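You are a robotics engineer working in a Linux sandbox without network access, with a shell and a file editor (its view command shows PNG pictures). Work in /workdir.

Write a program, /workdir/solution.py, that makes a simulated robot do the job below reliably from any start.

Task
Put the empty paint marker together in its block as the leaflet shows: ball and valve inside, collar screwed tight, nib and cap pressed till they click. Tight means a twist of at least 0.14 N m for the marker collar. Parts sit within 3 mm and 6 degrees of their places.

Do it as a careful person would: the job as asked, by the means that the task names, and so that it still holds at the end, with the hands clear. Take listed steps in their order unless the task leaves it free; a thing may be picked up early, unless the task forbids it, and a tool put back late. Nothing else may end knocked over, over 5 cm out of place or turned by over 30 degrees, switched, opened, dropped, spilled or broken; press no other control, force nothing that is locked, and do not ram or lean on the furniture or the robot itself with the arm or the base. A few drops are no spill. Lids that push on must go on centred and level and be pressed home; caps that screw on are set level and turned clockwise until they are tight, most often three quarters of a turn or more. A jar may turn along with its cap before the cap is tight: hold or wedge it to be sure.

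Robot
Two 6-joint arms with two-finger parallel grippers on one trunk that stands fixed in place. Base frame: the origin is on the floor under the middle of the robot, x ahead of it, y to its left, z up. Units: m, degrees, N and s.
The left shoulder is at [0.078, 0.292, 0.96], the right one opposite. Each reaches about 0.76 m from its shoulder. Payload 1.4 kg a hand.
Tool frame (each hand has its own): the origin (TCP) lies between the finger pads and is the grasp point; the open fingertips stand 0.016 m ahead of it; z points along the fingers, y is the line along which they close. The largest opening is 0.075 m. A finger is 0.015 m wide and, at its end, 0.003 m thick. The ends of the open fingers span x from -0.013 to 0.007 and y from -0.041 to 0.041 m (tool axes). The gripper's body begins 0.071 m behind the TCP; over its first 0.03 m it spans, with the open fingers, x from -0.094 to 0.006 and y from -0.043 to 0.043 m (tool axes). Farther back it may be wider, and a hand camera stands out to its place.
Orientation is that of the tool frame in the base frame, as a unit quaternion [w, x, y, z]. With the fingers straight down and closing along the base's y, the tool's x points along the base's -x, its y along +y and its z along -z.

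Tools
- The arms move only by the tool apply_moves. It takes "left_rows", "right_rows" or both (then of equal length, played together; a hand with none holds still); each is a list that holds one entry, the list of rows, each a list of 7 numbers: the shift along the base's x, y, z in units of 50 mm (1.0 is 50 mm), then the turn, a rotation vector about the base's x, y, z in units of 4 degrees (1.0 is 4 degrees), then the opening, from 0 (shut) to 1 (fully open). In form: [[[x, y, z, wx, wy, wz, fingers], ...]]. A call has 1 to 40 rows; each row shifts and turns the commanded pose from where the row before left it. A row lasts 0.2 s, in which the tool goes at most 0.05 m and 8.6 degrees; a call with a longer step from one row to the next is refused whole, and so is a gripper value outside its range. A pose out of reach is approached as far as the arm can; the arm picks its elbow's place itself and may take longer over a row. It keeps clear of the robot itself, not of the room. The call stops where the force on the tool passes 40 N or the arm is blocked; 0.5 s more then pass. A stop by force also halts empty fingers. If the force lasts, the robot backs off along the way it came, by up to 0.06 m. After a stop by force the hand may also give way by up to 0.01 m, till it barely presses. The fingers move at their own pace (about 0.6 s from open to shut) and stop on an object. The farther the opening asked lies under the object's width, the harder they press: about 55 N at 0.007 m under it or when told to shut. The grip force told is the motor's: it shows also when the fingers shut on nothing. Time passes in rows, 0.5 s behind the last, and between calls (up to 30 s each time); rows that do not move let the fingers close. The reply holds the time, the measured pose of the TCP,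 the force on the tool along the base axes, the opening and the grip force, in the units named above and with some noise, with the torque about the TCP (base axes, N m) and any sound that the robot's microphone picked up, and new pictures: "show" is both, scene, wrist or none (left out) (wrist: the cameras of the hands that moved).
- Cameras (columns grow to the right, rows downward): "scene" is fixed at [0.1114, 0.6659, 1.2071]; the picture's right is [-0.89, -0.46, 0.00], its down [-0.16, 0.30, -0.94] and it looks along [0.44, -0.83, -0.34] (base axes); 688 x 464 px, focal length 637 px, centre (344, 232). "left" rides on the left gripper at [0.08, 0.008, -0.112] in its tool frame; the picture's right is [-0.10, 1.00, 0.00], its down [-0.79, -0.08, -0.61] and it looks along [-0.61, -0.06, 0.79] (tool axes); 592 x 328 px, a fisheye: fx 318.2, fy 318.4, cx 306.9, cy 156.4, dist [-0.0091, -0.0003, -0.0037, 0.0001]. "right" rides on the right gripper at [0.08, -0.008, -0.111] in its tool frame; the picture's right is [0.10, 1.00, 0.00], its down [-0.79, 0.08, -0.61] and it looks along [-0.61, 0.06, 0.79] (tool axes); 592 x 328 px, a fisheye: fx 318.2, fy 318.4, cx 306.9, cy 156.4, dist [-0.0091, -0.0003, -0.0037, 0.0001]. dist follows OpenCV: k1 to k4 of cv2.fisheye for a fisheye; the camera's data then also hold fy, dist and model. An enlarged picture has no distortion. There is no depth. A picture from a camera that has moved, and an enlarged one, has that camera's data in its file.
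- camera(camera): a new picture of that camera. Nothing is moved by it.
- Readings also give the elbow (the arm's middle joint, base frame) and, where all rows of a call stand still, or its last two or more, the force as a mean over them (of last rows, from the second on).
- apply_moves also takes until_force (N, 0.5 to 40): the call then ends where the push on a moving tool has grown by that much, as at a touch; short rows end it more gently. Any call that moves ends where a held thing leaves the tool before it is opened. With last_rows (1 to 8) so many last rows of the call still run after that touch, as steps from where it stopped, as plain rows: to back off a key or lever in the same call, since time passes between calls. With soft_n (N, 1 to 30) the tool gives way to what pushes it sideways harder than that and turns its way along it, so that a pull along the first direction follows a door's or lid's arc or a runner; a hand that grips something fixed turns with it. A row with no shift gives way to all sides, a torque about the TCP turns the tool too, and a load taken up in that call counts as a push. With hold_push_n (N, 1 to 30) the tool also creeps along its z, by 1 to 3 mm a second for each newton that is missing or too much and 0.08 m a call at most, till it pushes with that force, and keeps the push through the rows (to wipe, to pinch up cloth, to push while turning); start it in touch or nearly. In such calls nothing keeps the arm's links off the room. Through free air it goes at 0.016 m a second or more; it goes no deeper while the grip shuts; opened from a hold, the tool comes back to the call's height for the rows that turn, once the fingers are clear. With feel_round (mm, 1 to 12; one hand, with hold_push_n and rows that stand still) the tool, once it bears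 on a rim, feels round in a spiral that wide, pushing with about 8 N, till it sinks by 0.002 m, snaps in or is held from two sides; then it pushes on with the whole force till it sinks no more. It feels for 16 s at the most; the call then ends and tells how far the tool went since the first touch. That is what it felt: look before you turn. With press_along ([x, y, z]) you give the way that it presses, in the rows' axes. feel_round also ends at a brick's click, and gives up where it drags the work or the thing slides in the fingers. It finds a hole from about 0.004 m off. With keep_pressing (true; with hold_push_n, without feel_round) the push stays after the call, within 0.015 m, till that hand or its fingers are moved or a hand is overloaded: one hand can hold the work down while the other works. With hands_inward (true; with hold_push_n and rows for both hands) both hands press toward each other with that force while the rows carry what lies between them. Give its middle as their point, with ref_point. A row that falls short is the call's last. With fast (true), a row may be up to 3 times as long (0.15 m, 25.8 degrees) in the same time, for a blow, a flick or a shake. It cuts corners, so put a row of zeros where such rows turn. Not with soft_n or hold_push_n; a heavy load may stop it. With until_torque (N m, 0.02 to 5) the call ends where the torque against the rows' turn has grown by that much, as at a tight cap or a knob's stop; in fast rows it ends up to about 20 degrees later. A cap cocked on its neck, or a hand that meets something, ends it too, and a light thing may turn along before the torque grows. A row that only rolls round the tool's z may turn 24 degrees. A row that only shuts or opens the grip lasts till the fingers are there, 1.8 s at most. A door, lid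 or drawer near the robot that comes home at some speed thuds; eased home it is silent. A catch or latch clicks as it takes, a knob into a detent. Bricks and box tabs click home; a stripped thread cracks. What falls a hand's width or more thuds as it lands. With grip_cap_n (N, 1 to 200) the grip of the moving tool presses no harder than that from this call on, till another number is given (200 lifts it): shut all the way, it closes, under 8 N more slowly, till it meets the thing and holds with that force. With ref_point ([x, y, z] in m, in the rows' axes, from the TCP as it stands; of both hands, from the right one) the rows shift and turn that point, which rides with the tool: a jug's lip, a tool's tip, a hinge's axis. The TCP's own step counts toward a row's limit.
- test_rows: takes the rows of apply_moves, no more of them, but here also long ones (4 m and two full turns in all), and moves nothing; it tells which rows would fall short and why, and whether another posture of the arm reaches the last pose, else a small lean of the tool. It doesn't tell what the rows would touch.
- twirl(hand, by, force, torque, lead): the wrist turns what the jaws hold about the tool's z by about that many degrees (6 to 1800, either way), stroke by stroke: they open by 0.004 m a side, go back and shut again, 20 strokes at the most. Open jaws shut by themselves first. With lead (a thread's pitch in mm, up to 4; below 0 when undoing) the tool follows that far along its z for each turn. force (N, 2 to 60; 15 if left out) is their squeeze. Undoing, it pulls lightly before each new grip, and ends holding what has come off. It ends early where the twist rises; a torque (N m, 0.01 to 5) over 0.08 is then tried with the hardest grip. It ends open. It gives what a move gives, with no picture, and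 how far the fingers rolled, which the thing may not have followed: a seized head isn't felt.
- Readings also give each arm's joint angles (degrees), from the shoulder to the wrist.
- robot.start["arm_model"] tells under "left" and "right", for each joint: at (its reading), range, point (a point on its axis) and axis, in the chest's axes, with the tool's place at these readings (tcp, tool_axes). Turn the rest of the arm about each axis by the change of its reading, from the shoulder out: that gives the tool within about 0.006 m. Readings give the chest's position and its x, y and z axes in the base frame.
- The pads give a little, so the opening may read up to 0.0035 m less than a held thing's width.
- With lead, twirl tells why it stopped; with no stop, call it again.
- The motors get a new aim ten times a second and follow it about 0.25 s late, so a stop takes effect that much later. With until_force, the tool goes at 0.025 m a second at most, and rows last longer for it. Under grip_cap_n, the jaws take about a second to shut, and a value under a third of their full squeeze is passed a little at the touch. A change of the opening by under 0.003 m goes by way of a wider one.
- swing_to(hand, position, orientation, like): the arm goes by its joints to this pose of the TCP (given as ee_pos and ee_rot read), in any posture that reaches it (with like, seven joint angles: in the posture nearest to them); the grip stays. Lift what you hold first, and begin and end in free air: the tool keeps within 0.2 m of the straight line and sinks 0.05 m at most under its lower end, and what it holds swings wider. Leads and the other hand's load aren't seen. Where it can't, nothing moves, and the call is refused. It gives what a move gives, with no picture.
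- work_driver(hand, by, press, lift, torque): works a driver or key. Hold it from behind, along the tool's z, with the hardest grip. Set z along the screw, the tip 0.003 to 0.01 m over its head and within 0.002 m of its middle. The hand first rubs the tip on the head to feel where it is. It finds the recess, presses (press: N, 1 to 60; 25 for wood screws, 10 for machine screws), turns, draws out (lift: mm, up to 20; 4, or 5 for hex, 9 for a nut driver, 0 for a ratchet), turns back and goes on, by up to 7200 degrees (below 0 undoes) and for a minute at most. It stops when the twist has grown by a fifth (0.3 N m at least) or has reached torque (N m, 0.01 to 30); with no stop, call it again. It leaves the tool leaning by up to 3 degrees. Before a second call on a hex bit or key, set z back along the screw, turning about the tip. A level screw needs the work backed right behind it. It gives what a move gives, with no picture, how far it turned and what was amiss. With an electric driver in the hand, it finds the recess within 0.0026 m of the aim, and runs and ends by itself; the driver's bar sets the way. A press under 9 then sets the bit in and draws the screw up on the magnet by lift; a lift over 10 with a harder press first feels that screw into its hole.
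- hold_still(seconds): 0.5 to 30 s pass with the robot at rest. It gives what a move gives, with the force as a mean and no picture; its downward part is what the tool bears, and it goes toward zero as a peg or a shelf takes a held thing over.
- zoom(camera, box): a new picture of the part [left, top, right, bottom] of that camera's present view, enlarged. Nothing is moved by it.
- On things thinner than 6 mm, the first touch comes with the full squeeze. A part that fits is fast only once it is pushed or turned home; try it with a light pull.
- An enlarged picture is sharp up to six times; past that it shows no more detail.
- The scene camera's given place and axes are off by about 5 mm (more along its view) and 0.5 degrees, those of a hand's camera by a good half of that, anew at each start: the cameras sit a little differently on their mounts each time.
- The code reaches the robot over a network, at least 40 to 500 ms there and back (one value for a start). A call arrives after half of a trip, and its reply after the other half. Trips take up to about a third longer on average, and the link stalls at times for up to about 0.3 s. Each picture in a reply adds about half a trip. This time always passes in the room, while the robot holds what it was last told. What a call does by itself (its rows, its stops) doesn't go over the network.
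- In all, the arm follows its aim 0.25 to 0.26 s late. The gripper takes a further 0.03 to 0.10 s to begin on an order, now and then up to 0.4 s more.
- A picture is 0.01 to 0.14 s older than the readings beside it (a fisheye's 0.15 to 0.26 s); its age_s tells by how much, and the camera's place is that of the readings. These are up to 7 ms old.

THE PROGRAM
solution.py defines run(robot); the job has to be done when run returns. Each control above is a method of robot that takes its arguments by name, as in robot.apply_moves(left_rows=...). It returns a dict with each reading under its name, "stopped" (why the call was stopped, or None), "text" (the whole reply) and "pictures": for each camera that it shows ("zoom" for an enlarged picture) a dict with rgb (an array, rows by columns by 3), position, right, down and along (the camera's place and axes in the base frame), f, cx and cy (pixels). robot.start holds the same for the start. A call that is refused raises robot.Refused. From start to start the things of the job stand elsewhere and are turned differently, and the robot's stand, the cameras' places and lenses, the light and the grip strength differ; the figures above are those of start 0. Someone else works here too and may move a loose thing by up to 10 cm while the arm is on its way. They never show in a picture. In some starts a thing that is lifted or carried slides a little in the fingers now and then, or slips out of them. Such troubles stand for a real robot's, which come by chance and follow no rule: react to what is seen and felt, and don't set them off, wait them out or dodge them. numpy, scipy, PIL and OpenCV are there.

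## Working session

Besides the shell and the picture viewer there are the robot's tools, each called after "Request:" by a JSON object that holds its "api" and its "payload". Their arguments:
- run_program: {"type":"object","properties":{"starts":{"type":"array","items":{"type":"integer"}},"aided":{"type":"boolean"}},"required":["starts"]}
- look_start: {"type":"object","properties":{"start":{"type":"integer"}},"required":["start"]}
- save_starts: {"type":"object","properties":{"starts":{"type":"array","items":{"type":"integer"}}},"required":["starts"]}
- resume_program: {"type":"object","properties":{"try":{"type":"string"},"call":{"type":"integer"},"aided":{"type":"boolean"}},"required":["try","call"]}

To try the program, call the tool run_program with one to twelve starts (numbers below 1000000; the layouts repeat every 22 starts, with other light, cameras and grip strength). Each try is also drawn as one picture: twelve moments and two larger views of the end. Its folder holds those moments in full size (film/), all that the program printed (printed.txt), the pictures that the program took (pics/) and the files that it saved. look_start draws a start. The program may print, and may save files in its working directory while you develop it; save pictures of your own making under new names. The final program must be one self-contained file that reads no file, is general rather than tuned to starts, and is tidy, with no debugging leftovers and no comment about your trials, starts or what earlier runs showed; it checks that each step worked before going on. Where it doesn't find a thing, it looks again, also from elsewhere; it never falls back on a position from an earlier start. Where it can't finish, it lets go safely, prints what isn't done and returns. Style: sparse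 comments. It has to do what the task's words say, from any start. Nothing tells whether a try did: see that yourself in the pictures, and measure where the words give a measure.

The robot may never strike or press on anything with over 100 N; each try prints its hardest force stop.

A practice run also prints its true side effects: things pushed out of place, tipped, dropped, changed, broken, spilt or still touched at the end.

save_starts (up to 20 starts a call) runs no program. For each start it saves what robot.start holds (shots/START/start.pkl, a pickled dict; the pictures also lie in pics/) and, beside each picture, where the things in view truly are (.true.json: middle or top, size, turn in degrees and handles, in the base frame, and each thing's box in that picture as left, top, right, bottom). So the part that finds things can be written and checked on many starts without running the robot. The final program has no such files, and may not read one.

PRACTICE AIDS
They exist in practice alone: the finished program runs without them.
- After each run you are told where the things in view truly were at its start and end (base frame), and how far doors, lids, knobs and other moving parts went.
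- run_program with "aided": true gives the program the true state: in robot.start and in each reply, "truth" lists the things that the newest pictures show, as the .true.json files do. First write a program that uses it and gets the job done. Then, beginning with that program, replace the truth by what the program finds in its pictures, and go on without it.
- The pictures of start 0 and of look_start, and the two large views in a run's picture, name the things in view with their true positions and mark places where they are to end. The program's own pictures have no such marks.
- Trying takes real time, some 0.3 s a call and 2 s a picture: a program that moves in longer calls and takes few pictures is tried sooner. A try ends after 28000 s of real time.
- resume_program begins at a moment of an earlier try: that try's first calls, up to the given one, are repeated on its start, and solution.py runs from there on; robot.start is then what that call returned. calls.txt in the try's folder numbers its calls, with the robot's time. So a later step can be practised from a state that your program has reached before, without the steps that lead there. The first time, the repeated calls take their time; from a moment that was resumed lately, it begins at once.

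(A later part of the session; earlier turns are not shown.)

View /workdir/runs/068_start312/film.png

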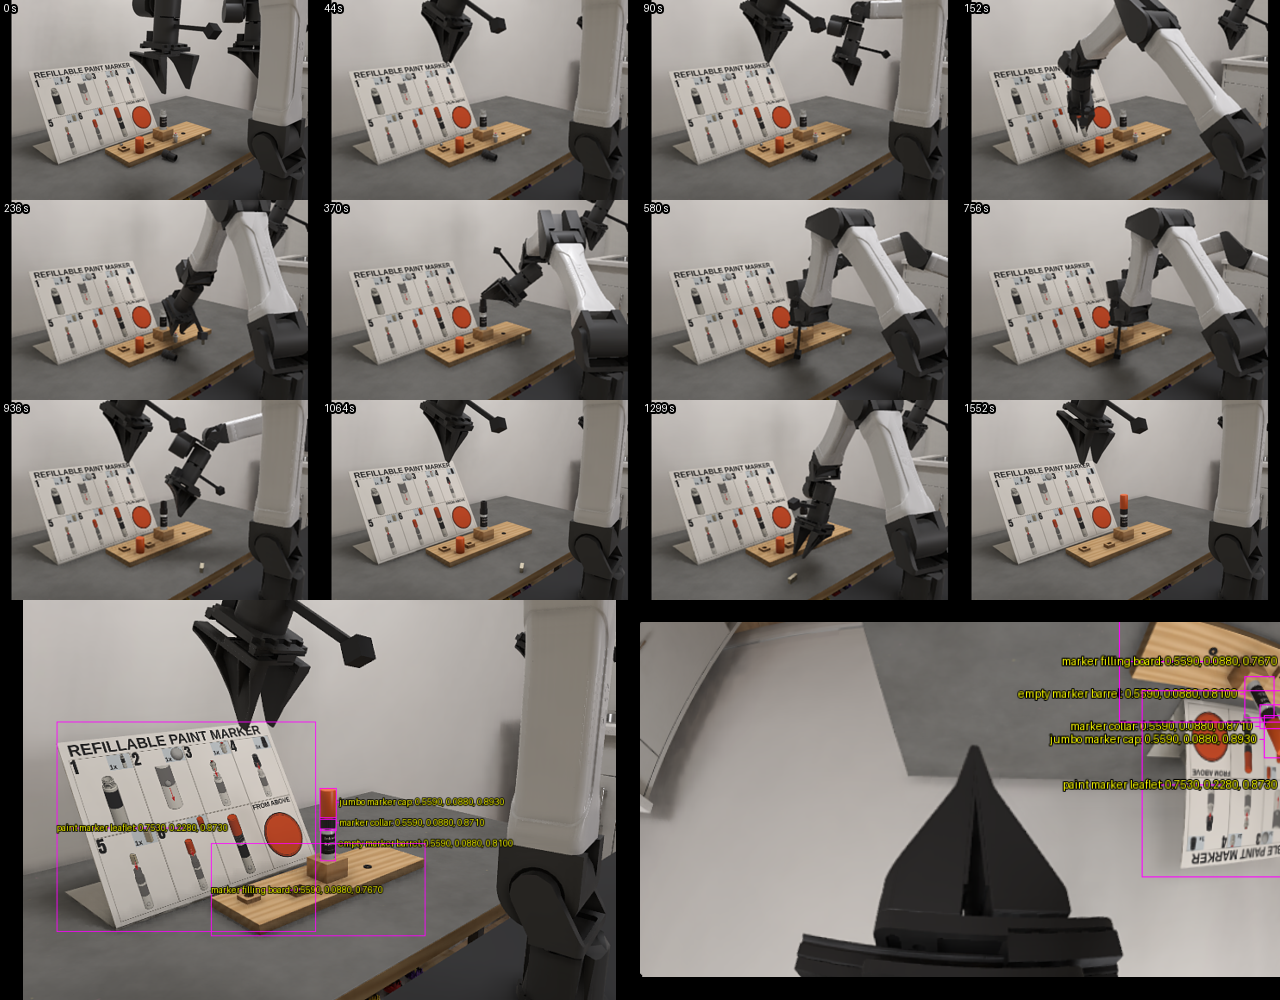

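```bash
cd /workdir && sed -n 1045,1330p solution.py
```

```text
def tool_axes(azimuth, tilt):
    """Fingers down, then raised by tilt toward the azimuth, the camera underneath."""
    return rot(azimuth * UP) @ rot([0, math.pi - tilt, 0])


def spacing(a, b):
    """The least distance between two sets of spheres, told up to 0.04 m."""
    for _ in range(2):
        low, high = (b[:, :3] - b[:, 3:]).min(0), (b[:, :3] + b[:, 3:]).max(0)
        a, b = b, a[np.maximum(low - a[:, :3], a[:, :3] - high).max(1) - a[:, 3] < 0.04]
        if not len(b):
            return 0.04
    return min(0.04, (cdist(a[:, :3], b[:, :3]) - a[:, 3:] - b[:, 3]).min())


class Bench:
    def __init__(self, robot):
        self.robot = robot
        self.lenses = robot.start['pictures']
        self.arms = left, right = Arm(robot, 'left'), Arm(robot, 'right')
        left.mate, right.mate = right, left
        self.scene = camera_pose(robot.start['pictures']['scene'])
        self.scene_doubt, self.scene_known = np.eye(6) * 1e-4, False
        self.table = self.board = self.barrel = self.leaflet = None
        self.places, self.fitted = {}, {}

    def base(self, part):
        return self.barrel @ self.fitted[part.base] if part.base else self.barrel

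    def bodies(self, without=()):
        fixed = [(BOARD, self.board), (BARREL, self.barrel), (LEAFLET, self.leaflet)]
        parts = [*self.places.items()] + [(part, self.barrel @ T) for part, T in self.fitted.items()]
        loose = [(part.shape, T) for part, T in parts if part not in without]
        return [(shape, T) for shape, T in fixed + loose if T is not None and shape not in without]

    def obstacles(self, arm, without=(), partner=True):
        """A function that tells how far an arm's spheres stay from things, from the surfaces and from the other arm."""
        solids = []
        for shape, T in self.bodies(without) + [(STAND, np.eye(4))]:
            berth = {STAND: 0.012, LEAFLET: 0.002}.get(shape, 0.0)
            for k, (points, planes) in enumerate(zip(shape.pieces, shape.planes)):
                points, normals = apply(T, points), planes[:, :3] @ T[:3, :3].T
                slab = int(shape is BOARD and k == 0)
                margin = np.array([0.0015, 0.0015, 0]) * slab
                offsets = planes[:, 3] - normals @ T[:3, 3] - np.abs(planes[:, :3]) @ margin
                solids.append((points.min(0) - margin, points.max(0) + margin, normals.T, offsets, berth, slab))
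        low, high = (np.array([s[i] for s in solids]) for i in (0, 1))
        mate = arm.mate
        theirs = mate.spheres(mate.q, mate.opening, mate.load)
        floor = UNSEEN_FLOOR if self.leaflet is None else self.table

        def clearance(spheres):
            p, r = spheres[:, :3], spheres[:, 3]
            least = np.array([0.04, min(0.06, (p[:, 2] - r).min() - floor), 0.1])
            boxes = np.maximum(low - p[:, None], p[:, None] - high).max(-1) - r[:, None]
            for (_, _, normals, offsets, berth, k), box in zip(solids, boxes.T):
                near = box < least[k] + berth
                if near.any():
                    inner = (p[near] @ normals + offsets).max(1) - r[near]
                    least[k] = min(least[k], np.maximum(inner, box[near]).min() - berth)
            if partner:
                least[2] = spacing(spheres, theirs)
            return least
        return clearance

    def route(self, arm, goal, opening):
        """Joint waypoints of a way to a posture that keeps its distance from everything, or None."""
        clearance = self.obstacles(arm)
        ends = [(q, clearance(arm.spheres(q, opening, arm.load))) for q in (arm.q, goal)]
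        slack = min(0.0, arm.slack(arm.q), arm.slack(goal)) - 1e-6

        def clear(q):
            need = np.min([BERTH] + [room + 0.03 * np.abs(q - end).max() for end, room in ends], 0)
            need -= 0.1 * np.abs(need) + 0.001
            return arm.slack(q) > slack and (clearance(arm.spheres(q, opening, arm.load)) > need).all()

        def stretch(a, b):
            steps = np.linspace(a, b, int(np.abs(a - b).max() / (2.5 * DEG)) + 2)
            n = sum(1 for _ in itertools.takewhile(clear, steps[1:]))
            return steps[n], n == len(steps) - 1

        def hints():
            yield from (goal, arm.q)
            for lift, back in ((0.04, 0), (0, 0.05), (0.08, 0.03), (0.03, 0.1), (0.15, 0.05)):
                for q, _ in ends:
                    T = arm.pose(q)
                    yield arm.reach(shifted(T, lift * UP - back * T[:3, 2]), 4 * DEG)
            rng = np.random.default_rng(1)
            for _ in range(120):
                between = rng.dirichlet([0.5] * 3) @ [arm.q, goal, HOME]
                yield between + rng.normal(size=6) * [12, 12, 18, 20, 20, 20] * DEG
                for tree in trees:
                    yield tree[rng.integers(len(tree))][-1] + rng.normal(size=6) * rng.integers(2, size=6) * 25 * DEG

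        trees = [[arm.q]], [[goal]]
        for i, q in enumerate(hints()):
            if q is None:
                continue
            for tree in (trees[i % 2], trees[1 - i % 2]):
                branch = min(tree, key=lambda way: np.abs(way[-1] - q).sum())
                q, joined = stretch(branch[-1], q)
                tree.append(branch + [q])
            if joined:
                way, short = trees[0][-1] + trees[1][-1][-2::-1], []
                while len(way) > 1:
                    way = way[next(k for k in range(len(way) - 1, 0, -1) if k == 1 or stretch(way[0], way[k])[1]):]
                    short.append(way[0])
                return short
        return None

    def travel(self, arm, goal, opening=None):
        opening = arm.opening if opening is None or arm.load else opening
        way = self.route(arm, goal, max(opening, arm.opening))
        if way is None:
            arm.shunned.append(goal)
            raise Trouble(f'no clear way for the {arm.name} arm')
        if not arm.load:
            arm.jaw = opening
        path = []
        for a, b in zip([arm.q] + way, way):
            span = max(np.abs(b - a).max() / (5 * DEG), math.dist(arm.pose(a)[:3, 3], arm.pose(b)[:3, 3]) / 0.022)
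            if span > 0.01:
                path += [a + (b - a) * (1 - math.cos(t)) / 2 for t in np.linspace(0, math.pi, int(span) + 3)[1:]]
        if path:
            arm.follow(path)
        if math.dist(arm.pose()[:3, 3], arm.pose(goal)[:3, 3]) > 0.018:
            arm.resync()

    def go(self, arm, T, opening=None):
        if arm.reach(T, 0.0) is None:
            raise Trouble(f'the {arm.name} arm cannot reach its goal')
        self.travel(arm, arm.joints(T), opening)

    def park(self, *arms):
        away = [arm for arm in arms if np.abs(arm.q - HOME).max() > 3 * DEG]
        if len(away) > 1 and not self.route(away[0], HOME, away[0].opening):
            away.reverse()
        for arm in away:
            self.travel(arm, HOME)

    @staticmethod
    def hidden(eye, target, bodies):
        """The share of a point's surroundings that these bodies hide from an eye."""
        spots = target + np.vstack([np.eye(3), -np.eye(3)[:2]]) * 0.012
        return np.any([shape.hides(apply(inv(T), eye), apply(inv(T), spots), -0.001)
                       for shape, T in [*bodies, (STAND, np.eye(4))]], 0).mean()

    def vantages(self, arm, target, distance, pitch, azimuth, bodies):
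        """Postures from which a hand's camera sees a point past its fingertips and the bodies, the best first."""
        radial = bearing(target - arm.kin.point[0])
        wanted = radial if azimuth is None else azimuth
        options = []
        pitches, aim = (np.arange(15, 86, 10) * DEG, 21 * DEG) if pitch else ([0.0], 14 * DEG)
        distances = distance + np.array([0, 0.04, 0.09])
        for turn, p, d in itertools.product(np.arange(-120, 121, 15) * DEG, pitches, distances):
            R = tool_axes(radial + turn, p - aim)
            T = frame(R, target - R @ (arm.mount[:3, 3] + d * np.array([-math.sin(aim), 0, math.cos(aim)])))
            q = arm.reach(T, 5 * DEG)
            if q is not None:
                cost = (wrap(radial + turn - wanted) / 0.7) ** 2 + ((p - pitch) / 0.35) ** 2 + (d - distance) / 0.06
                options.append((cost, len(options), q, T))
        clearance = self.obstacles(arm)
        scored = [(cost + 8 * self.hidden(apply(T, arm.mount[:3, 3]), target, bodies), i, q)
                  for cost, i, q, T in sorted(options)[:100] if (clearance(arm.spheres(q, 0.0)) > BERTH).all()]
        return [q for _, _, q in sorted(scored)]

    def go_look(self, arm, target, distance, pitch, azimuth=None, bodies=()):
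        for q in self.vantages(arm, target, distance, pitch, azimuth, bodies)[:4]:
            if self.route(arm, q, arm.opening):
                self.travel(arm, q, 0.0)
                return True
        return False

    def screens(self, own):
        out = [(STAND, np.eye(4), 0.01)]
        for arm in self.arms:
            out.append((hand_shape(round(arm.opening / MM)), arm.pose(), 0.0012 if arm is own else 0.002))
            if arm is not own:
                links = arm.spheres(arm.q, 0.0)
                shape = Shape()
                for ends in ((0, 3), (3, 8), (8, 9), (-1, -1), (-2, -7)):
                    shape.solid(np.vstack([links[i, :3] + links[i, 3] * BEADS for i in ends]) / MM)
                out.append((shape, np.eye(4), 0.0))
        return out

    def picture(self, arm, target=None, size=0.05, side=0):
        """An enlarged picture round a point or of one side, by a hand's camera or (arm None) the scene camera."""
        for each in self.arms:
            each.calm()
        name, C = (arm.name, arm.pose() @ arm.mount) if arm else ('scene', self.scene)
        lens = self.lenses[name]
        limit = np.array(lens['rgb'].shape[1::-1], float)
        middle, half = limit / 2 * (1 + side), limit[1] / 2
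        if target is not None:
            local = apply(inv(C), target)
            off = math.hypot(*local[:2]) + 1e-9
            spread = math.atan2(off, local[2]) / off if arm else 1 / local[2]
            middle = np.array([lens['cx'], lens['cy']]) + lens['f'] * spread * local[:2]
            half = np.clip(lens['f'] * math.atan(size / np.linalg.norm(local)), limit[0] / 14, half)
        middle = np.clip(middle, half, limit - half)
        reply = self.robot.zoom(camera=name, box=[float(b) for b in (*(middle - half), *(middle + half))])
        self.arms[0].heard += str(reply.get('heard', ''))
        return View(reply['pictures']['zoom'], C, self.screens(arm))

    def overview(self, arm):
        if arm:
            return self.picture(arm)
        return View(self.robot.camera(camera='scene')['pictures']['scene'], self.scene, self.screens(None))

    def register(self, arm, view, least=0.52):
        """Fits a picture's camera pose to the board, and learns the arm's true pose from it."""
        if not (arm or self.scene_known):
            return False
        C, H, S = arm.camera_model() if arm else (self.scene, None, self.scene_doubt)
        view.pose = C
        ray = C[:3, :3] @ unit(np.r_[view.size / 2 - view.centre, view.f])
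        lever = np.c_[np.eye(3), np.cross(np.eye(3), ray * (C[2, 3] - self.table) / max(-ray[2], 0.4)).T]
        spread = math.sqrt(np.linalg.eigvalsh(lever @ S @ lever.T)[-1]) + 0.0004
        fits = []
        for wide in (3, 6, 10):
            fits.append(fit_edges([(view, BOARD, lambda x: C @ inv(nudge(C, x)) @ self.board)], S, wide * spread,
                                  self.bodies(), 2 + (wide * spread > 0.005)))
            if fits[-1].support[0] > 0.75 or fits[-1].counts[0] < 60:
                break
        fit = max(fits, key=mean_support)
        if mean_support(fit) < least:
            return False
        view.pose = nudge(C, fit.x)
        if arm:
            arm.correct(H, S, fit.x, fit.info)
        else:
            self.scene = view.pose
            self.scene_doubt = np.linalg.inv(np.linalg.inv(S) + fit.info) + np.eye(6) * 1e-8
        return True

    def anchor(self, arm, view):
        """Registers a picture whose pose is only roughly known."""
        heights = self.board[2, 3] + np.arange(-0.03, 0.031, 0.015)
        seen, support = locate_board(view, heights, bearing(self.board[:3, 0]))
        if support < 0.6 or math.dist(seen[:3, 3], self.board[:3, 3]) > (0.12 if arm else 0.06):
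            return False
        true = self.board @ inv(seen) @ view.pose
        if arm:
            arm.doubt = np.diag(arm.BIAS ** 2)
            for _ in range(2):
                C, H, S = arm.camera_model()
                arm.correct(H, S, gap(C, true), np.zeros((6, 6)))
            return self.register(arm, view)
        # No other viewpoint will ever correct the scene camera, so it is only relied on if it fits really well.
        before, self.scene, self.scene_doubt, self.scene_known = self.scene, true, np.eye(6) * 1e-4, True
        if not self.register(None, view, 0.79):
            self.scene, self.scene_known = before, False
        return self.scene_known

    def look(self, arm, target=None, size=0.05):
        view = self.picture(arm, target, size)
        view.known = self.register(arm, view)
        return view

    def set_board(self, seen):
        self.board = level(*seen[:3, 3], bearing(seen[:3, 0]))
        self.barrel, self.table = self.board.copy(), seen[2, 3] - 0.018

    def find_fingers(self, arm):
        """Finds where the camera sits on the hand, from the fingers at three openings."""
        shots = []
        for opening in (75, 30, 10):
            arm.grip(opening * MM)
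            view = self.picture(arm, apply(arm.pose(), (-0.01, 0, 0)), 0.06)
            view.pose, view.screens = arm.mount, []
            shots.append((view, finger_edges(opening)))
        for start in [np.zeros(3), *BEADS * 0.006]:
            T = frame(None, start)
            for reach in (0.012, 0.004, 0.001):
                terms = [(*shot, functools.partial(nudge, T)) for shot in shots]
                fit = fit_edges(terms, [0.005] * 3 + [0.002] * 3, reach)
                T = nudge(T, fit.x)
            if mean_support(fit) > 0.68:
                arm.mount = inv(T) @ arm.mount
                return True
        return False


# ---------------------------------------------------------------- getting to know the bench

class Scout:
```

```bash
cd /workdir && ls runs/068_start312; grep -n -i "left the tool\|thud\|snap\|click" runs/068_start312/calls.txt | cut -c1-250; sed -n 1,3p runs/068_start312/calls.txt | cut -c1-250; cat dev/around.py
```

```text
calls.txt
film
film.png
pics
printed.txt
solution.py
1 2.7 s apply_moves
2 7.5 s apply_moves
3 7.7 s camera
import sys,glob
d='runs/'+sys.argv[1]; calls=[l.split() for l in open(d+'/calls.txt') if l[0].isdigit()]
P=sorted(glob.glob(d+'/pics/*.png'))
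k=[i for i,c in enumerate(calls) if c[-1] in('zoom','camera')]; pic=dict(zip(k,range(len(P)-len(k),len(P))))
print(' '.join(f"{c[0]}:{float(c[1]):.0f}s:"+(f"P{pic[i]}{P[pic[i]].split('_')[-1][0]}" if i in pic else c[-1][0]) for i,c in enumerate(calls) if int(sys.argv[2])<=int(c[0])<=int(sys.argv[3])))
```

```bash
cd /workdir && sed -n 1330,1740p solution.py
```

```text
class Scout:
    # Rounds of viewpoints: x and y on the board, distance, pitch, turn from straight ahead.
    STATIONS = (((-0.12, 0, 0.34, 28, -25), (0.12, 0, 0.34, 28, 25), (0, 0, 0.27, 58, 30), (0, 0, 0.27, 52, -30)),
                ((-0.16, -0.05, 0.32, 25, 20), (0.16, -0.05, 0.32, 25, -20),
                 (0.1, 0.05, 0.27, 45, 0), (-0.1, 0.05, 0.27, 45, 0)),
                ((-0.2, 0, 0.4, 40, 0), (0, -0.14, 0.38, 18, 0), (0.2, 0, 0.4, 40, 0), (0, 0.06, 0.28, 20, 0)))

    def __init__(self, bench):
        self.bench, self.rounds, self.misses, self.usual = bench, 0, [], None

    def lookouts(self):
        """Yields each eye once it overlooks the table: the scene camera (None), then the hands from high up."""
        bench = self.bench
        bench.park(*bench.arms)
        yield None
        for y, arm in itertools.product((0, 0.12, -0.12, 0.25, -0.25), bench.arms):
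            bench.park(arm.mate)
            if bench.go_look(arm, np.array([0.5, y, 0.75]), 0.47, 35 * DEG):
                yield arm

    def find_board(self):
        """The board's pose, once two pictures agree on it."""
        found = []
        for eye in self.lookouts():
            T, support = locate_board(self.bench.overview(eye), np.arange(0.68, 0.85, 0.02))
            if support > 0.65:
                for d in sorted((gap(T, other) for other in found), key=lambda d: d[:3] @ d[:3]):
                    if np.linalg.norm(d[:3]) < 0.025 * len(found) and abs(d[5]) < 12 * DEG:
                        return nudge(T, d / 2)
                found.append(T)
        raise Trouble('the board was not found')

    def find_leaflet(self):
        bench = self.bench
        for eye in self.lookouts():
            halves = self.panorama(eye)
            for view in halves and [bench.overview(eye), *halves]:
                T, support = locate_leaflet(view, bench.table, bench.bodies())
                if support > 0.65:
                    return T
        raise Trouble('the leaflet was not found')

    def find_hand(self, arm):
        bench, middle = self.bench, self.bench.board[:3, 3]
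        bench.park(arm.mate)
        for pitch, turn in ((35, 0), (20, 30), (45, -30), (45, 20)):
            bench.go_look(arm, middle, 0.42, pitch * DEG, bearing(middle - arm.kin.point[0]) + turn * DEG)
            if bench.find_fingers(arm) and bench.anchor(arm, bench.picture(arm)):
                return
        raise Trouble(f'the {arm.name} hand could not be placed by its camera')

    def track(self):
        """Follows the board and the leaflet by the scene camera if they have slid. Tells how well they fit."""
        bench, found = self.bench, []
        for shape, T in ((BOARD, bench.board), (LEAFLET, bench.leaflet)):
            view = bench.picture(None, apply(T, shape.pieces[0].mean(0)), 0.25)
            seen, fit = refine([view], shape, T, [0.004, 0.004, 1e-5, 1e-5, 1e-5, 0.02], (0.015, 0.003), bench.bodies())
            found.append((seen if mean_support(fit) > 0.55 else T, mean_support(fit)))
        (board, bench.leaflet), supports = zip(*found)
        bench.set_board(board)
        return np.array(supports)

    def panorama(self, eye):
        """The two halves of an eye's view, or nothing if the board is not made out in it."""
        bench = self.bench
        view = bench.picture(eye) if eye else bench.picture(None, bench.board[:3, 3], 0.25)
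        if not (bench.register(eye, view) or bench.anchor(eye, view)):
            return []
        if eye:
            halves = [bench.picture(eye, side=side) for side in (-1, 1)]
        else:
            halves = [bench.picture(None, apply(bench.board, (x, 0, 0)), 0.2) for x in (-0.14, 0.14)]
        for half in halves:
            half.pose = view.pose
        return halves

    def tour(self, arm):
        bench, views = self.bench, []
        bench.park(arm.mate)
        for x, y, distance, pitch, turn in self.STATIONS[self.rounds % len(self.STATIONS)]:
            target = apply(bench.board, (x, y, 0))
            azimuth = bearing(target - arm.kin.point[0]) + turn * DEG
            if bench.go_look(arm, target, distance, pitch * DEG, azimuth, [(LEAFLET, bench.leaflet)]):
                views += self.panorama(arm)
        return views

    def forget(self):
        """Has the next review start from scratch."""
        self.usual = None

    def prepare(self):
        bench = self.bench
        self.usual = bench.board = bench.leaflet = None
        bench.places, bench.scene_known = {}, False
        bench.set_board(self.find_board())
        for arm in bench.arms:
            self.find_hand(arm)
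        bench.leaflet = self.find_leaflet()
        self.search()
        self.usual = self.track() if bench.scene_known else np.zeros(2)

    def search(self):
        bench = self.bench
        views = [view for arm in bench.arms for view in self.tour(arm)]
        bench.park(*bench.arms)
        views += self.panorama(None)
        bench.places = {}
        prior = [0.01, 0.01, 0.001, 0.003, 0.003, 0.03]
        bench.leaflet = refine(views, LEAFLET, bench.leaflet, prior, (0.012, 0.003), bench.bodies(), 14.0)[0]
        loose = [part for part in PARTS if part not in bench.fitted]
        bench.places = detect(views, bench.board, bench.bodies(), loose, self.misses)
        self.rounds += 1
        if agreement(views, BARREL, bench.barrel, bench.bodies()) < 0.35:
            raise Trouble('the barrel is not seen in its block')

    def in_place(self):
        """Tells whether the board and the leaflet still stand where they did."""
        bench = self.bench
        bench.park(*bench.arms)
        bench.barrel = bench.board.copy()
        if bench.scene_known and self.usual[0] > 0.6:
            return (self.track() > self.usual - [0.12, 0.3]).all()
        return any(bench.look(eye).known for eye in itertools.islice(self.lookouts(), 1, 4))

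    def review(self):
        """Searches anew if anything is missed in its place."""
        bench = self.bench
        if self.usual is None or not self.in_place():
            return self.prepare()
        for part, T in bench.places.items() if bench.scene_known else ():
            view = bench.picture(None, apply(T, part.middle))
            if view.sees(apply(T, part.shape.points), bench.bodies([part])).mean() > 0.7:
                support = rest_fit([view], part, T, bench.bodies(), (0.006, 0.002, 0.001))[1]
                if support < 0.35:
                    return self.search()

    def inspect(self, part):
        """Looks at a part closely from two sides and, if it lies, along its length. Tells whether it is there."""
        bench, views = self.bench, []
        T = bench.places[part]
        arm = min(bench.arms, key=lambda a: math.dist(a.kin.point[0], T[:3, 3]))
        bench.park(arm.mate)
        radial = bearing(T[:3, 3] - arm.kin.point[0])

        def close_look(pitch, turn):
            middle = apply(T, part.middle)
            if bench.go_look(arm, middle, 0.2, pitch * DEG, radial + turn, bench.bodies([part])):
                wide = bench.picture(arm)
                if not bench.register(arm, wide, 0.6):
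                    bench.anchor(arm, wide)
                views.append(bench.look(arm, middle, 0.048))
                views[-1].tints = tints(views[-1], bench.board, bench.bodies([BOARD, *bench.places]))
            return sightings(views, bench.board, bench.bodies([part]), part, apply(inv(bench.board), middle))

        close_look(20, -0.6)
        found = close_look(45, 0.6)
        if found and abs(found[0].pose[2, 2]) < 0.9:
            T = found[0].pose
            found = close_look(58, wrap(bearing(T[:3, 2]) - radial, math.pi))
        if found and found[0].support > 0.52 and found[0].score > 0.85:
            bench.places[part] = found[0].pose
            return True
        self.misses.append((part, apply(T, part.middle)))
        return False

    def locate(self, part):
        for searches in itertools.count():
            if part in self.bench.places and self.inspect(part):
                return self.bench.places[part]
            if searches == 2:
                raise Trouble(f'the {part.name} was not found')
            self.search()


# ---------------------------------------------------------------- choosing grasps

Grasp = collections.namedtuple('Grasp', 'arm hold width gape away')
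# Where between the pads a part may be pinched, and what that costs.
PINCHES = (((0, 0, 0.009), 0.0), ((0, 0, 0.0122), 1.0), ((0.0025, 0, 0.0125), 1.5), ((-0.003, 0, 0.0125), 1.5))
TIPS = (0, 0, 0.0105)
TURN_AT, TURN_GAPE = 0.13, 0.033
LEAD = 0.0025 / (2 * math.pi)


def holding(height, yaw, tilt, pinch=PINCHES[0][0]):
    """The tool's pose in the frame of a part that it pinches at that height."""
    return frame(tool_axes(yaw, tilt), height * UP) @ frame(None, -np.array(pinch))


def strain(arm, T):
    """A cost for the posture at a pose: small in the middle of the arm's reach, infinite outside."""
    q = arm.reach(T, 3 * DEG)
    if q is None:
        return math.inf
    failures = sum(np.abs(q - other).max() < 25 * DEG for other in arm.shunned)
    return (6 * DEG / arm.slack(q)) ** 2 + 0.3 * (q[4] - math.pi / 2) ** 2 + 0.15 * q[5] ** 2 + 2.5 * failures


def facings(part):
    return np.arange(0, 360, 90 if part is NIB else 15) * DEG


def level_frame(part, T):
    """The same place, with a round part's x axis turned as far up as it goes."""
    if part is BALL:
        return frame(None, apply(T, part.waist * UP) - part.waist * UP)
    if part is NIB or abs(T[2, 2]) > 0.9:
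        return T
    y = unit(np.cross(T[:3, 2], UP))
    return frame(np.c_[np.cross(y, T[:3, 2]), y, T[:3, 2]], T[:3, 3])


def holds(part, T):
    """(cost, tool pose in the part's frame) of the grasps that leave the part's foot free."""
    base = inv(T) @ level_frame(part, T)
    for yaw, tilt, (pinch, cost) in itertools.product(facings(part), range(-75, 96, 5), PINCHES):
        yield cost + ((tilt - 22) / 45) ** 2, base @ holding(part.waist, yaw, tilt * DEG, pinch)


def handles(part, T):
    """The same for the grasps that only serve to carry it elsewhere."""
    lying = abs(T[2, 2]) < 0.9
    ahead = bearing(T[:3, 2 * lying])
    heights = part.length / 2, part.waist, part.length / 5
    choices = itertools.product(range(0, 360, 90), (0, -10, 10), range(-40, 60, 6), PINCHES)
    for yaw, skew, tilt, (pinch, cost) in choices:
        endwise = lying and yaw % 180 > 0
        for height in heights[:1] if endwise else heights[part is COLLAR:]:
            tool = shifted(holding(0, ahead + (yaw + skew) * DEG, tilt * DEG, pinch), apply(T, height * UP))
            yield cost + 3 * endwise + abs(skew) / 5, inv(T) @ tool


def girth(part, hold):
    """How wide the part is between the pads."""
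    height, endwise = apply(hold, TIPS)[2], abs(hold[2, 1]) > 0.7
    near = [p for p in part.shape.pieces if endwise or p[:, 2].min() - 0.006 < height < p[:, 2].max() + 0.006]
    return float(np.ptp(np.vstack(near) @ hold[:3, 1]))


class Planner:
    def __init__(self, bench):
        self.bench = bench

    @staticmethod
    def way_in(arm, T, width, room):
        """The opening and the shift with which the hand can come to a grasp, and a cost for tightness."""
        def leeway(shift, gape):
            pose = shifted(T, shift)
            q = arm.reach(pose, 2 * DEG)
            if q is None:
                return 0.0
            spheres = arm.spheres(q, gape, pose=pose)
            spheres[:, 3] += np.clip(0.1 * (np.linalg.norm(spheres[:, :3] - T[:3, 3], axis=1) - 0.03), 0, 0.006)
            things, floor, _ = room(spheres)
            return things * (things > 0.0015 and floor > 0.0003)

        for spare in (0.016, 0.01, 0.006):
            gape = min(width + spare, FULL)
            there = leeway(np.zeros(3), gape)
            for way in (unit(UP - T[:3, 2]), UP, -T[:3, 2]) if there else ():
                away = 0.06 / max(way[2], 0.6) * way
                least = min(there, *(leeway(k * away, gape) for k in (0.18, 0.45, 1)))
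                if least:
                    return gape, away, 0.004 / min(least, 0.01) + (0.016 / spare - 1) * 1.5
        return None

    @staticmethod
    def best(options, check):
        """The cheapest of (cost, ...) options once check has added its own cost or refused."""
        best = math.inf, None
        for cost, *option in sorted(options, key=lambda o: o[0])[:1500]:
            if cost + 0.4 >= best[0]:
                break
            extra, result = check(*option) or (math.inf, None)
            best = min(best, (cost + extra, result), key=lambda b: b[0])
        return best

    def goals(self, part):
        """Poses in which the part enters the marker."""
        base = self.bench.base(part)
        return [base @ level(0, 0, part.entry, yaw * DEG) for yaw in range(0, 360, 180 if part is NIB else 15)]

    def delivery(self, arm, part, hold, room):
        def check(goal):
            least = 1.0
            for rise in (0, part.hover + 0.018, -min(part.entry - part.seat, part.waist)):
                q = arm.reach(shifted(goal @ hold, rise * UP), 2 * DEG)
                if q is None:
                    return None
                least = min(least, *room(arm.spheres(q, 0.04)))
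            return (0.008 / min(least, 0.02), goal) if least > 0.008 else None
        return self.best([(strain(arm, shifted(goal @ hold, 0.01 * UP)), goal) for goal in self.goals(part)], check)

    def usable(self, T, candidates):
        """Those grasps, for either arm, in which the hand points down and stays above the table."""
        hand = hand_spheres(30, 0)
        for cost, hold in candidates:
            tool = T @ hold
            downward = tool[2, 2] < -0.3 and abs(tool[2, 1]) < 0.6
            if downward and (apply(tool, hand[:, :3])[:, 2] - hand[:, 3]).min() > self.bench.table:
                yield from ((cost + 8 * tool[2, 1] ** 2, arm, hold) for arm in self.bench.arms)

    def deliverable(self, part, T):
        """The grasps on a part that rests like this with which it could be put in."""
        bench, known, options = self.bench, {}, []
        beside = {arm: bench.obstacles(arm, [part, BARREL, *bench.fitted], False) for arm in bench.arms}
        for cost, arm, hold in self.usable(T, holds(part, T)):
            key = arm, *hold[2, :3].round(2), *hold[0, :3].round(2) * (part is NIB)
            if key not in known:
                known[key] = self.delivery(arm, part, hold, beside[arm])[0]
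            if known[key] < math.inf:
                options.append((cost + known[key], arm, hold))
        return options

    def choose(self, part, T, options):
        """The cost of the best grasp among the options that the hand can get to, and that grasp."""
        rooms = {arm: self.bench.obstacles(arm, [part], False) for arm in self.bench.arms}

        def check(arm, hold):
            width = girth(part, hold)
            way = self.way_in(arm, T @ hold, width, rooms[arm])
            eye = apply(T @ hold, arm.mount[:3, 3])
            blind = self.bench.hidden(eye, apply(T, part.middle), self.bench.bodies([part]))
            return way and (way[2] + 4 * blind, Grasp(arm, hold, width, *way[:2]))
        return self.best([(cost + strain(arm, T @ hold), arm, hold) for cost, arm, hold in options], check)

    def free_spots(self, part):
        bench = self.bench
        room = bench.obstacles(bench.arms[0], [part], False)
        for x, y in itertools.product(np.arange(-0.32, 0.33, 0.04), (-0.16, -0.135, -0.11, -0.025, 0.025)):
            floor = floor_at(lattice(0.035, 0.035) + (x, y, 0))
            spot = apply(bench.board, (x, y, floor[0]))
            if np.ptp(floor) == 0 and room(np.array([[*spot, 0.03]]))[0] > 0.025:
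                yield spot

    def detour(self, part, T, onward):
        """A grasp on a part, a new place where one of the onward grasps is easy, and the way to set it down there."""
        carries = list(self.usable(T, handles(part, T)))
        anchor = np.r_[apply(T, part.middle)[:2], part.shape.lowest(T)]
        places = [level(*spot, yaw * DEG) @ shifted(T, -anchor)
                  for spot in self.free_spots(part) for yaw in range(0, 360, 20)]
        likely = sorted(onward, key=lambda o: o[0])[:20]
        firsts = [self.choose(part, T, [c for c in carries if c[1] is arm]) for arm in self.bench.arms]
        for _, grasp in sorted(firsts, key=lambda f: f[0]):
            def check(place):
                landing = self.choose(part, place, [(0, grasp.arm, grasp.hold)])[1]
                return landing and self.choose(part, place, likely)[1] and (0, (grasp, place, landing))
            options = [(strain(grasp.arm, place @ grasp.hold), place) for place in places] if grasp and likely else []
            options = [(0.5 * cost + min(c + strain(arm, place @ hold) for c, arm, hold in likely), place)
                       for cost, place in options if cost < math.inf]
            plan = self.best(options, check)[1]
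            if plan:
                return plan
        return None

    def postures(self, arm, poses, opening):
        """For each pose (cost, the arm's spheres), or None where it is out of reach or too near to something."""
        room = self.bench.obstacles(arm, [BARREL, *self.bench.fitted], False)
        for T in poses:
            cost = strain(arm, T)
            spheres = arm.spheres(arm.reach(T, 0), opening) if cost < 5 else None
            yield (cost, spheres) if cost < 5 and room(spheres).min() > 0.006 else None

    def twist(self):
        """Who holds the barrel and how, and who turns the collar: at which tilt, from which yaw to which."""
        barrel, yaws, options = self.bench.barrel, np.arange(-130, 131, 10) * DEG, []
        grips = [holding(height * MM, yaw * DEG, tilt * DEG, TIPS)
                 for height in (50, 62, 72) for yaw in range(0, 360, 6) for tilt in (-70, -62, -54, -47, 70, 77)]
        for turner in self.bench.arms:
            holder = turner.mate
            ahead = bearing(barrel[:3, 3] - turner.kin.point[0]) - bearing(barrel[:3, 0])
            turns = {}
            for tilt in np.array([-30, -15, 0, 15, 30, 45, 57, 68, 78]) * DEG:
                poses = [barrel @ holding(TURN_AT, yaw, tilt, TIPS) for yaw in ahead + yaws]
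                turns[tilt] = list(self.postures(turner, poses, TURN_GAPE))
            fronts = self.postures(holder, [barrel @ T for T in grips], 0.027)
            backs = self.postures(holder, [barrel @ shifted(T, -0.035 * T[:3, 2]) for T in grips], 0.042)
            for T, front, back in zip(grips, fronts, backs):
                for tilt, stances in turns.items() if front and back else ():
                    run = []
                    for yaw, stance in zip(ahead + yaws, stances):
                        room = spacing(stance[1], front[1]) if stance else 0
                        run = run[-11:] + [stance[0] + (0.02 / room) ** 2] if room > 0.007 else []
                        for n in range(3, len(run) + 1):
                            cost = 12 / (n - 1) + sum(run[-n:]) / n + 0.5 * front[0] + abs(tilt)
                            options.append((cost, holder, T, turner, tilt, yaw, yaw - (n - 1) * 10 * DEG))
        if not options:
            raise Trouble('found no way to hold the barrel while the collar is turned')
        return min(options, key=lambda o: o[0])[1:]

    def pressing(self, part):
        """The grasp on a part in the marker with which an arm gives way least as it presses down."""
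        bench, options = self.bench, []
        T = bench.barrel @ bench.fitted[part]
        for arm, yaw, tilt in itertools.product(bench.arms, facings(part), range(-30, 55, 3)):
            hold = holding(part.waist, yaw, tilt * DEG)
            q = arm.reach(T @ hold, 3 * DEG)
            if q is not None and arm.reach(shifted(T @ hold, 0.03 * UP), 4 * DEG) is not None:
                give = 25 * arm.effort(q, T[:3, 3]) / (10 * DEG)
                options.append((2 * give[3:] @ give[3:] + strain(arm, T @ hold), arm, hold, girth(part, hold)))
        rooms = {arm: bench.obstacles(arm, [BARREL, *bench.fitted], False) for arm in bench.arms}

        def check(arm, hold, width):
            if rooms[arm](arm.spheres(arm.reach(T @ hold, 0), width + 0.012)).min() > 0.01:
                return 0, Grasp(arm, hold, width, width + 0.012, 0.03 * UP)
        return self.best(options, check)[1]


# ---------------------------------------------------------------- measuring at the marker

def askew(T):
```

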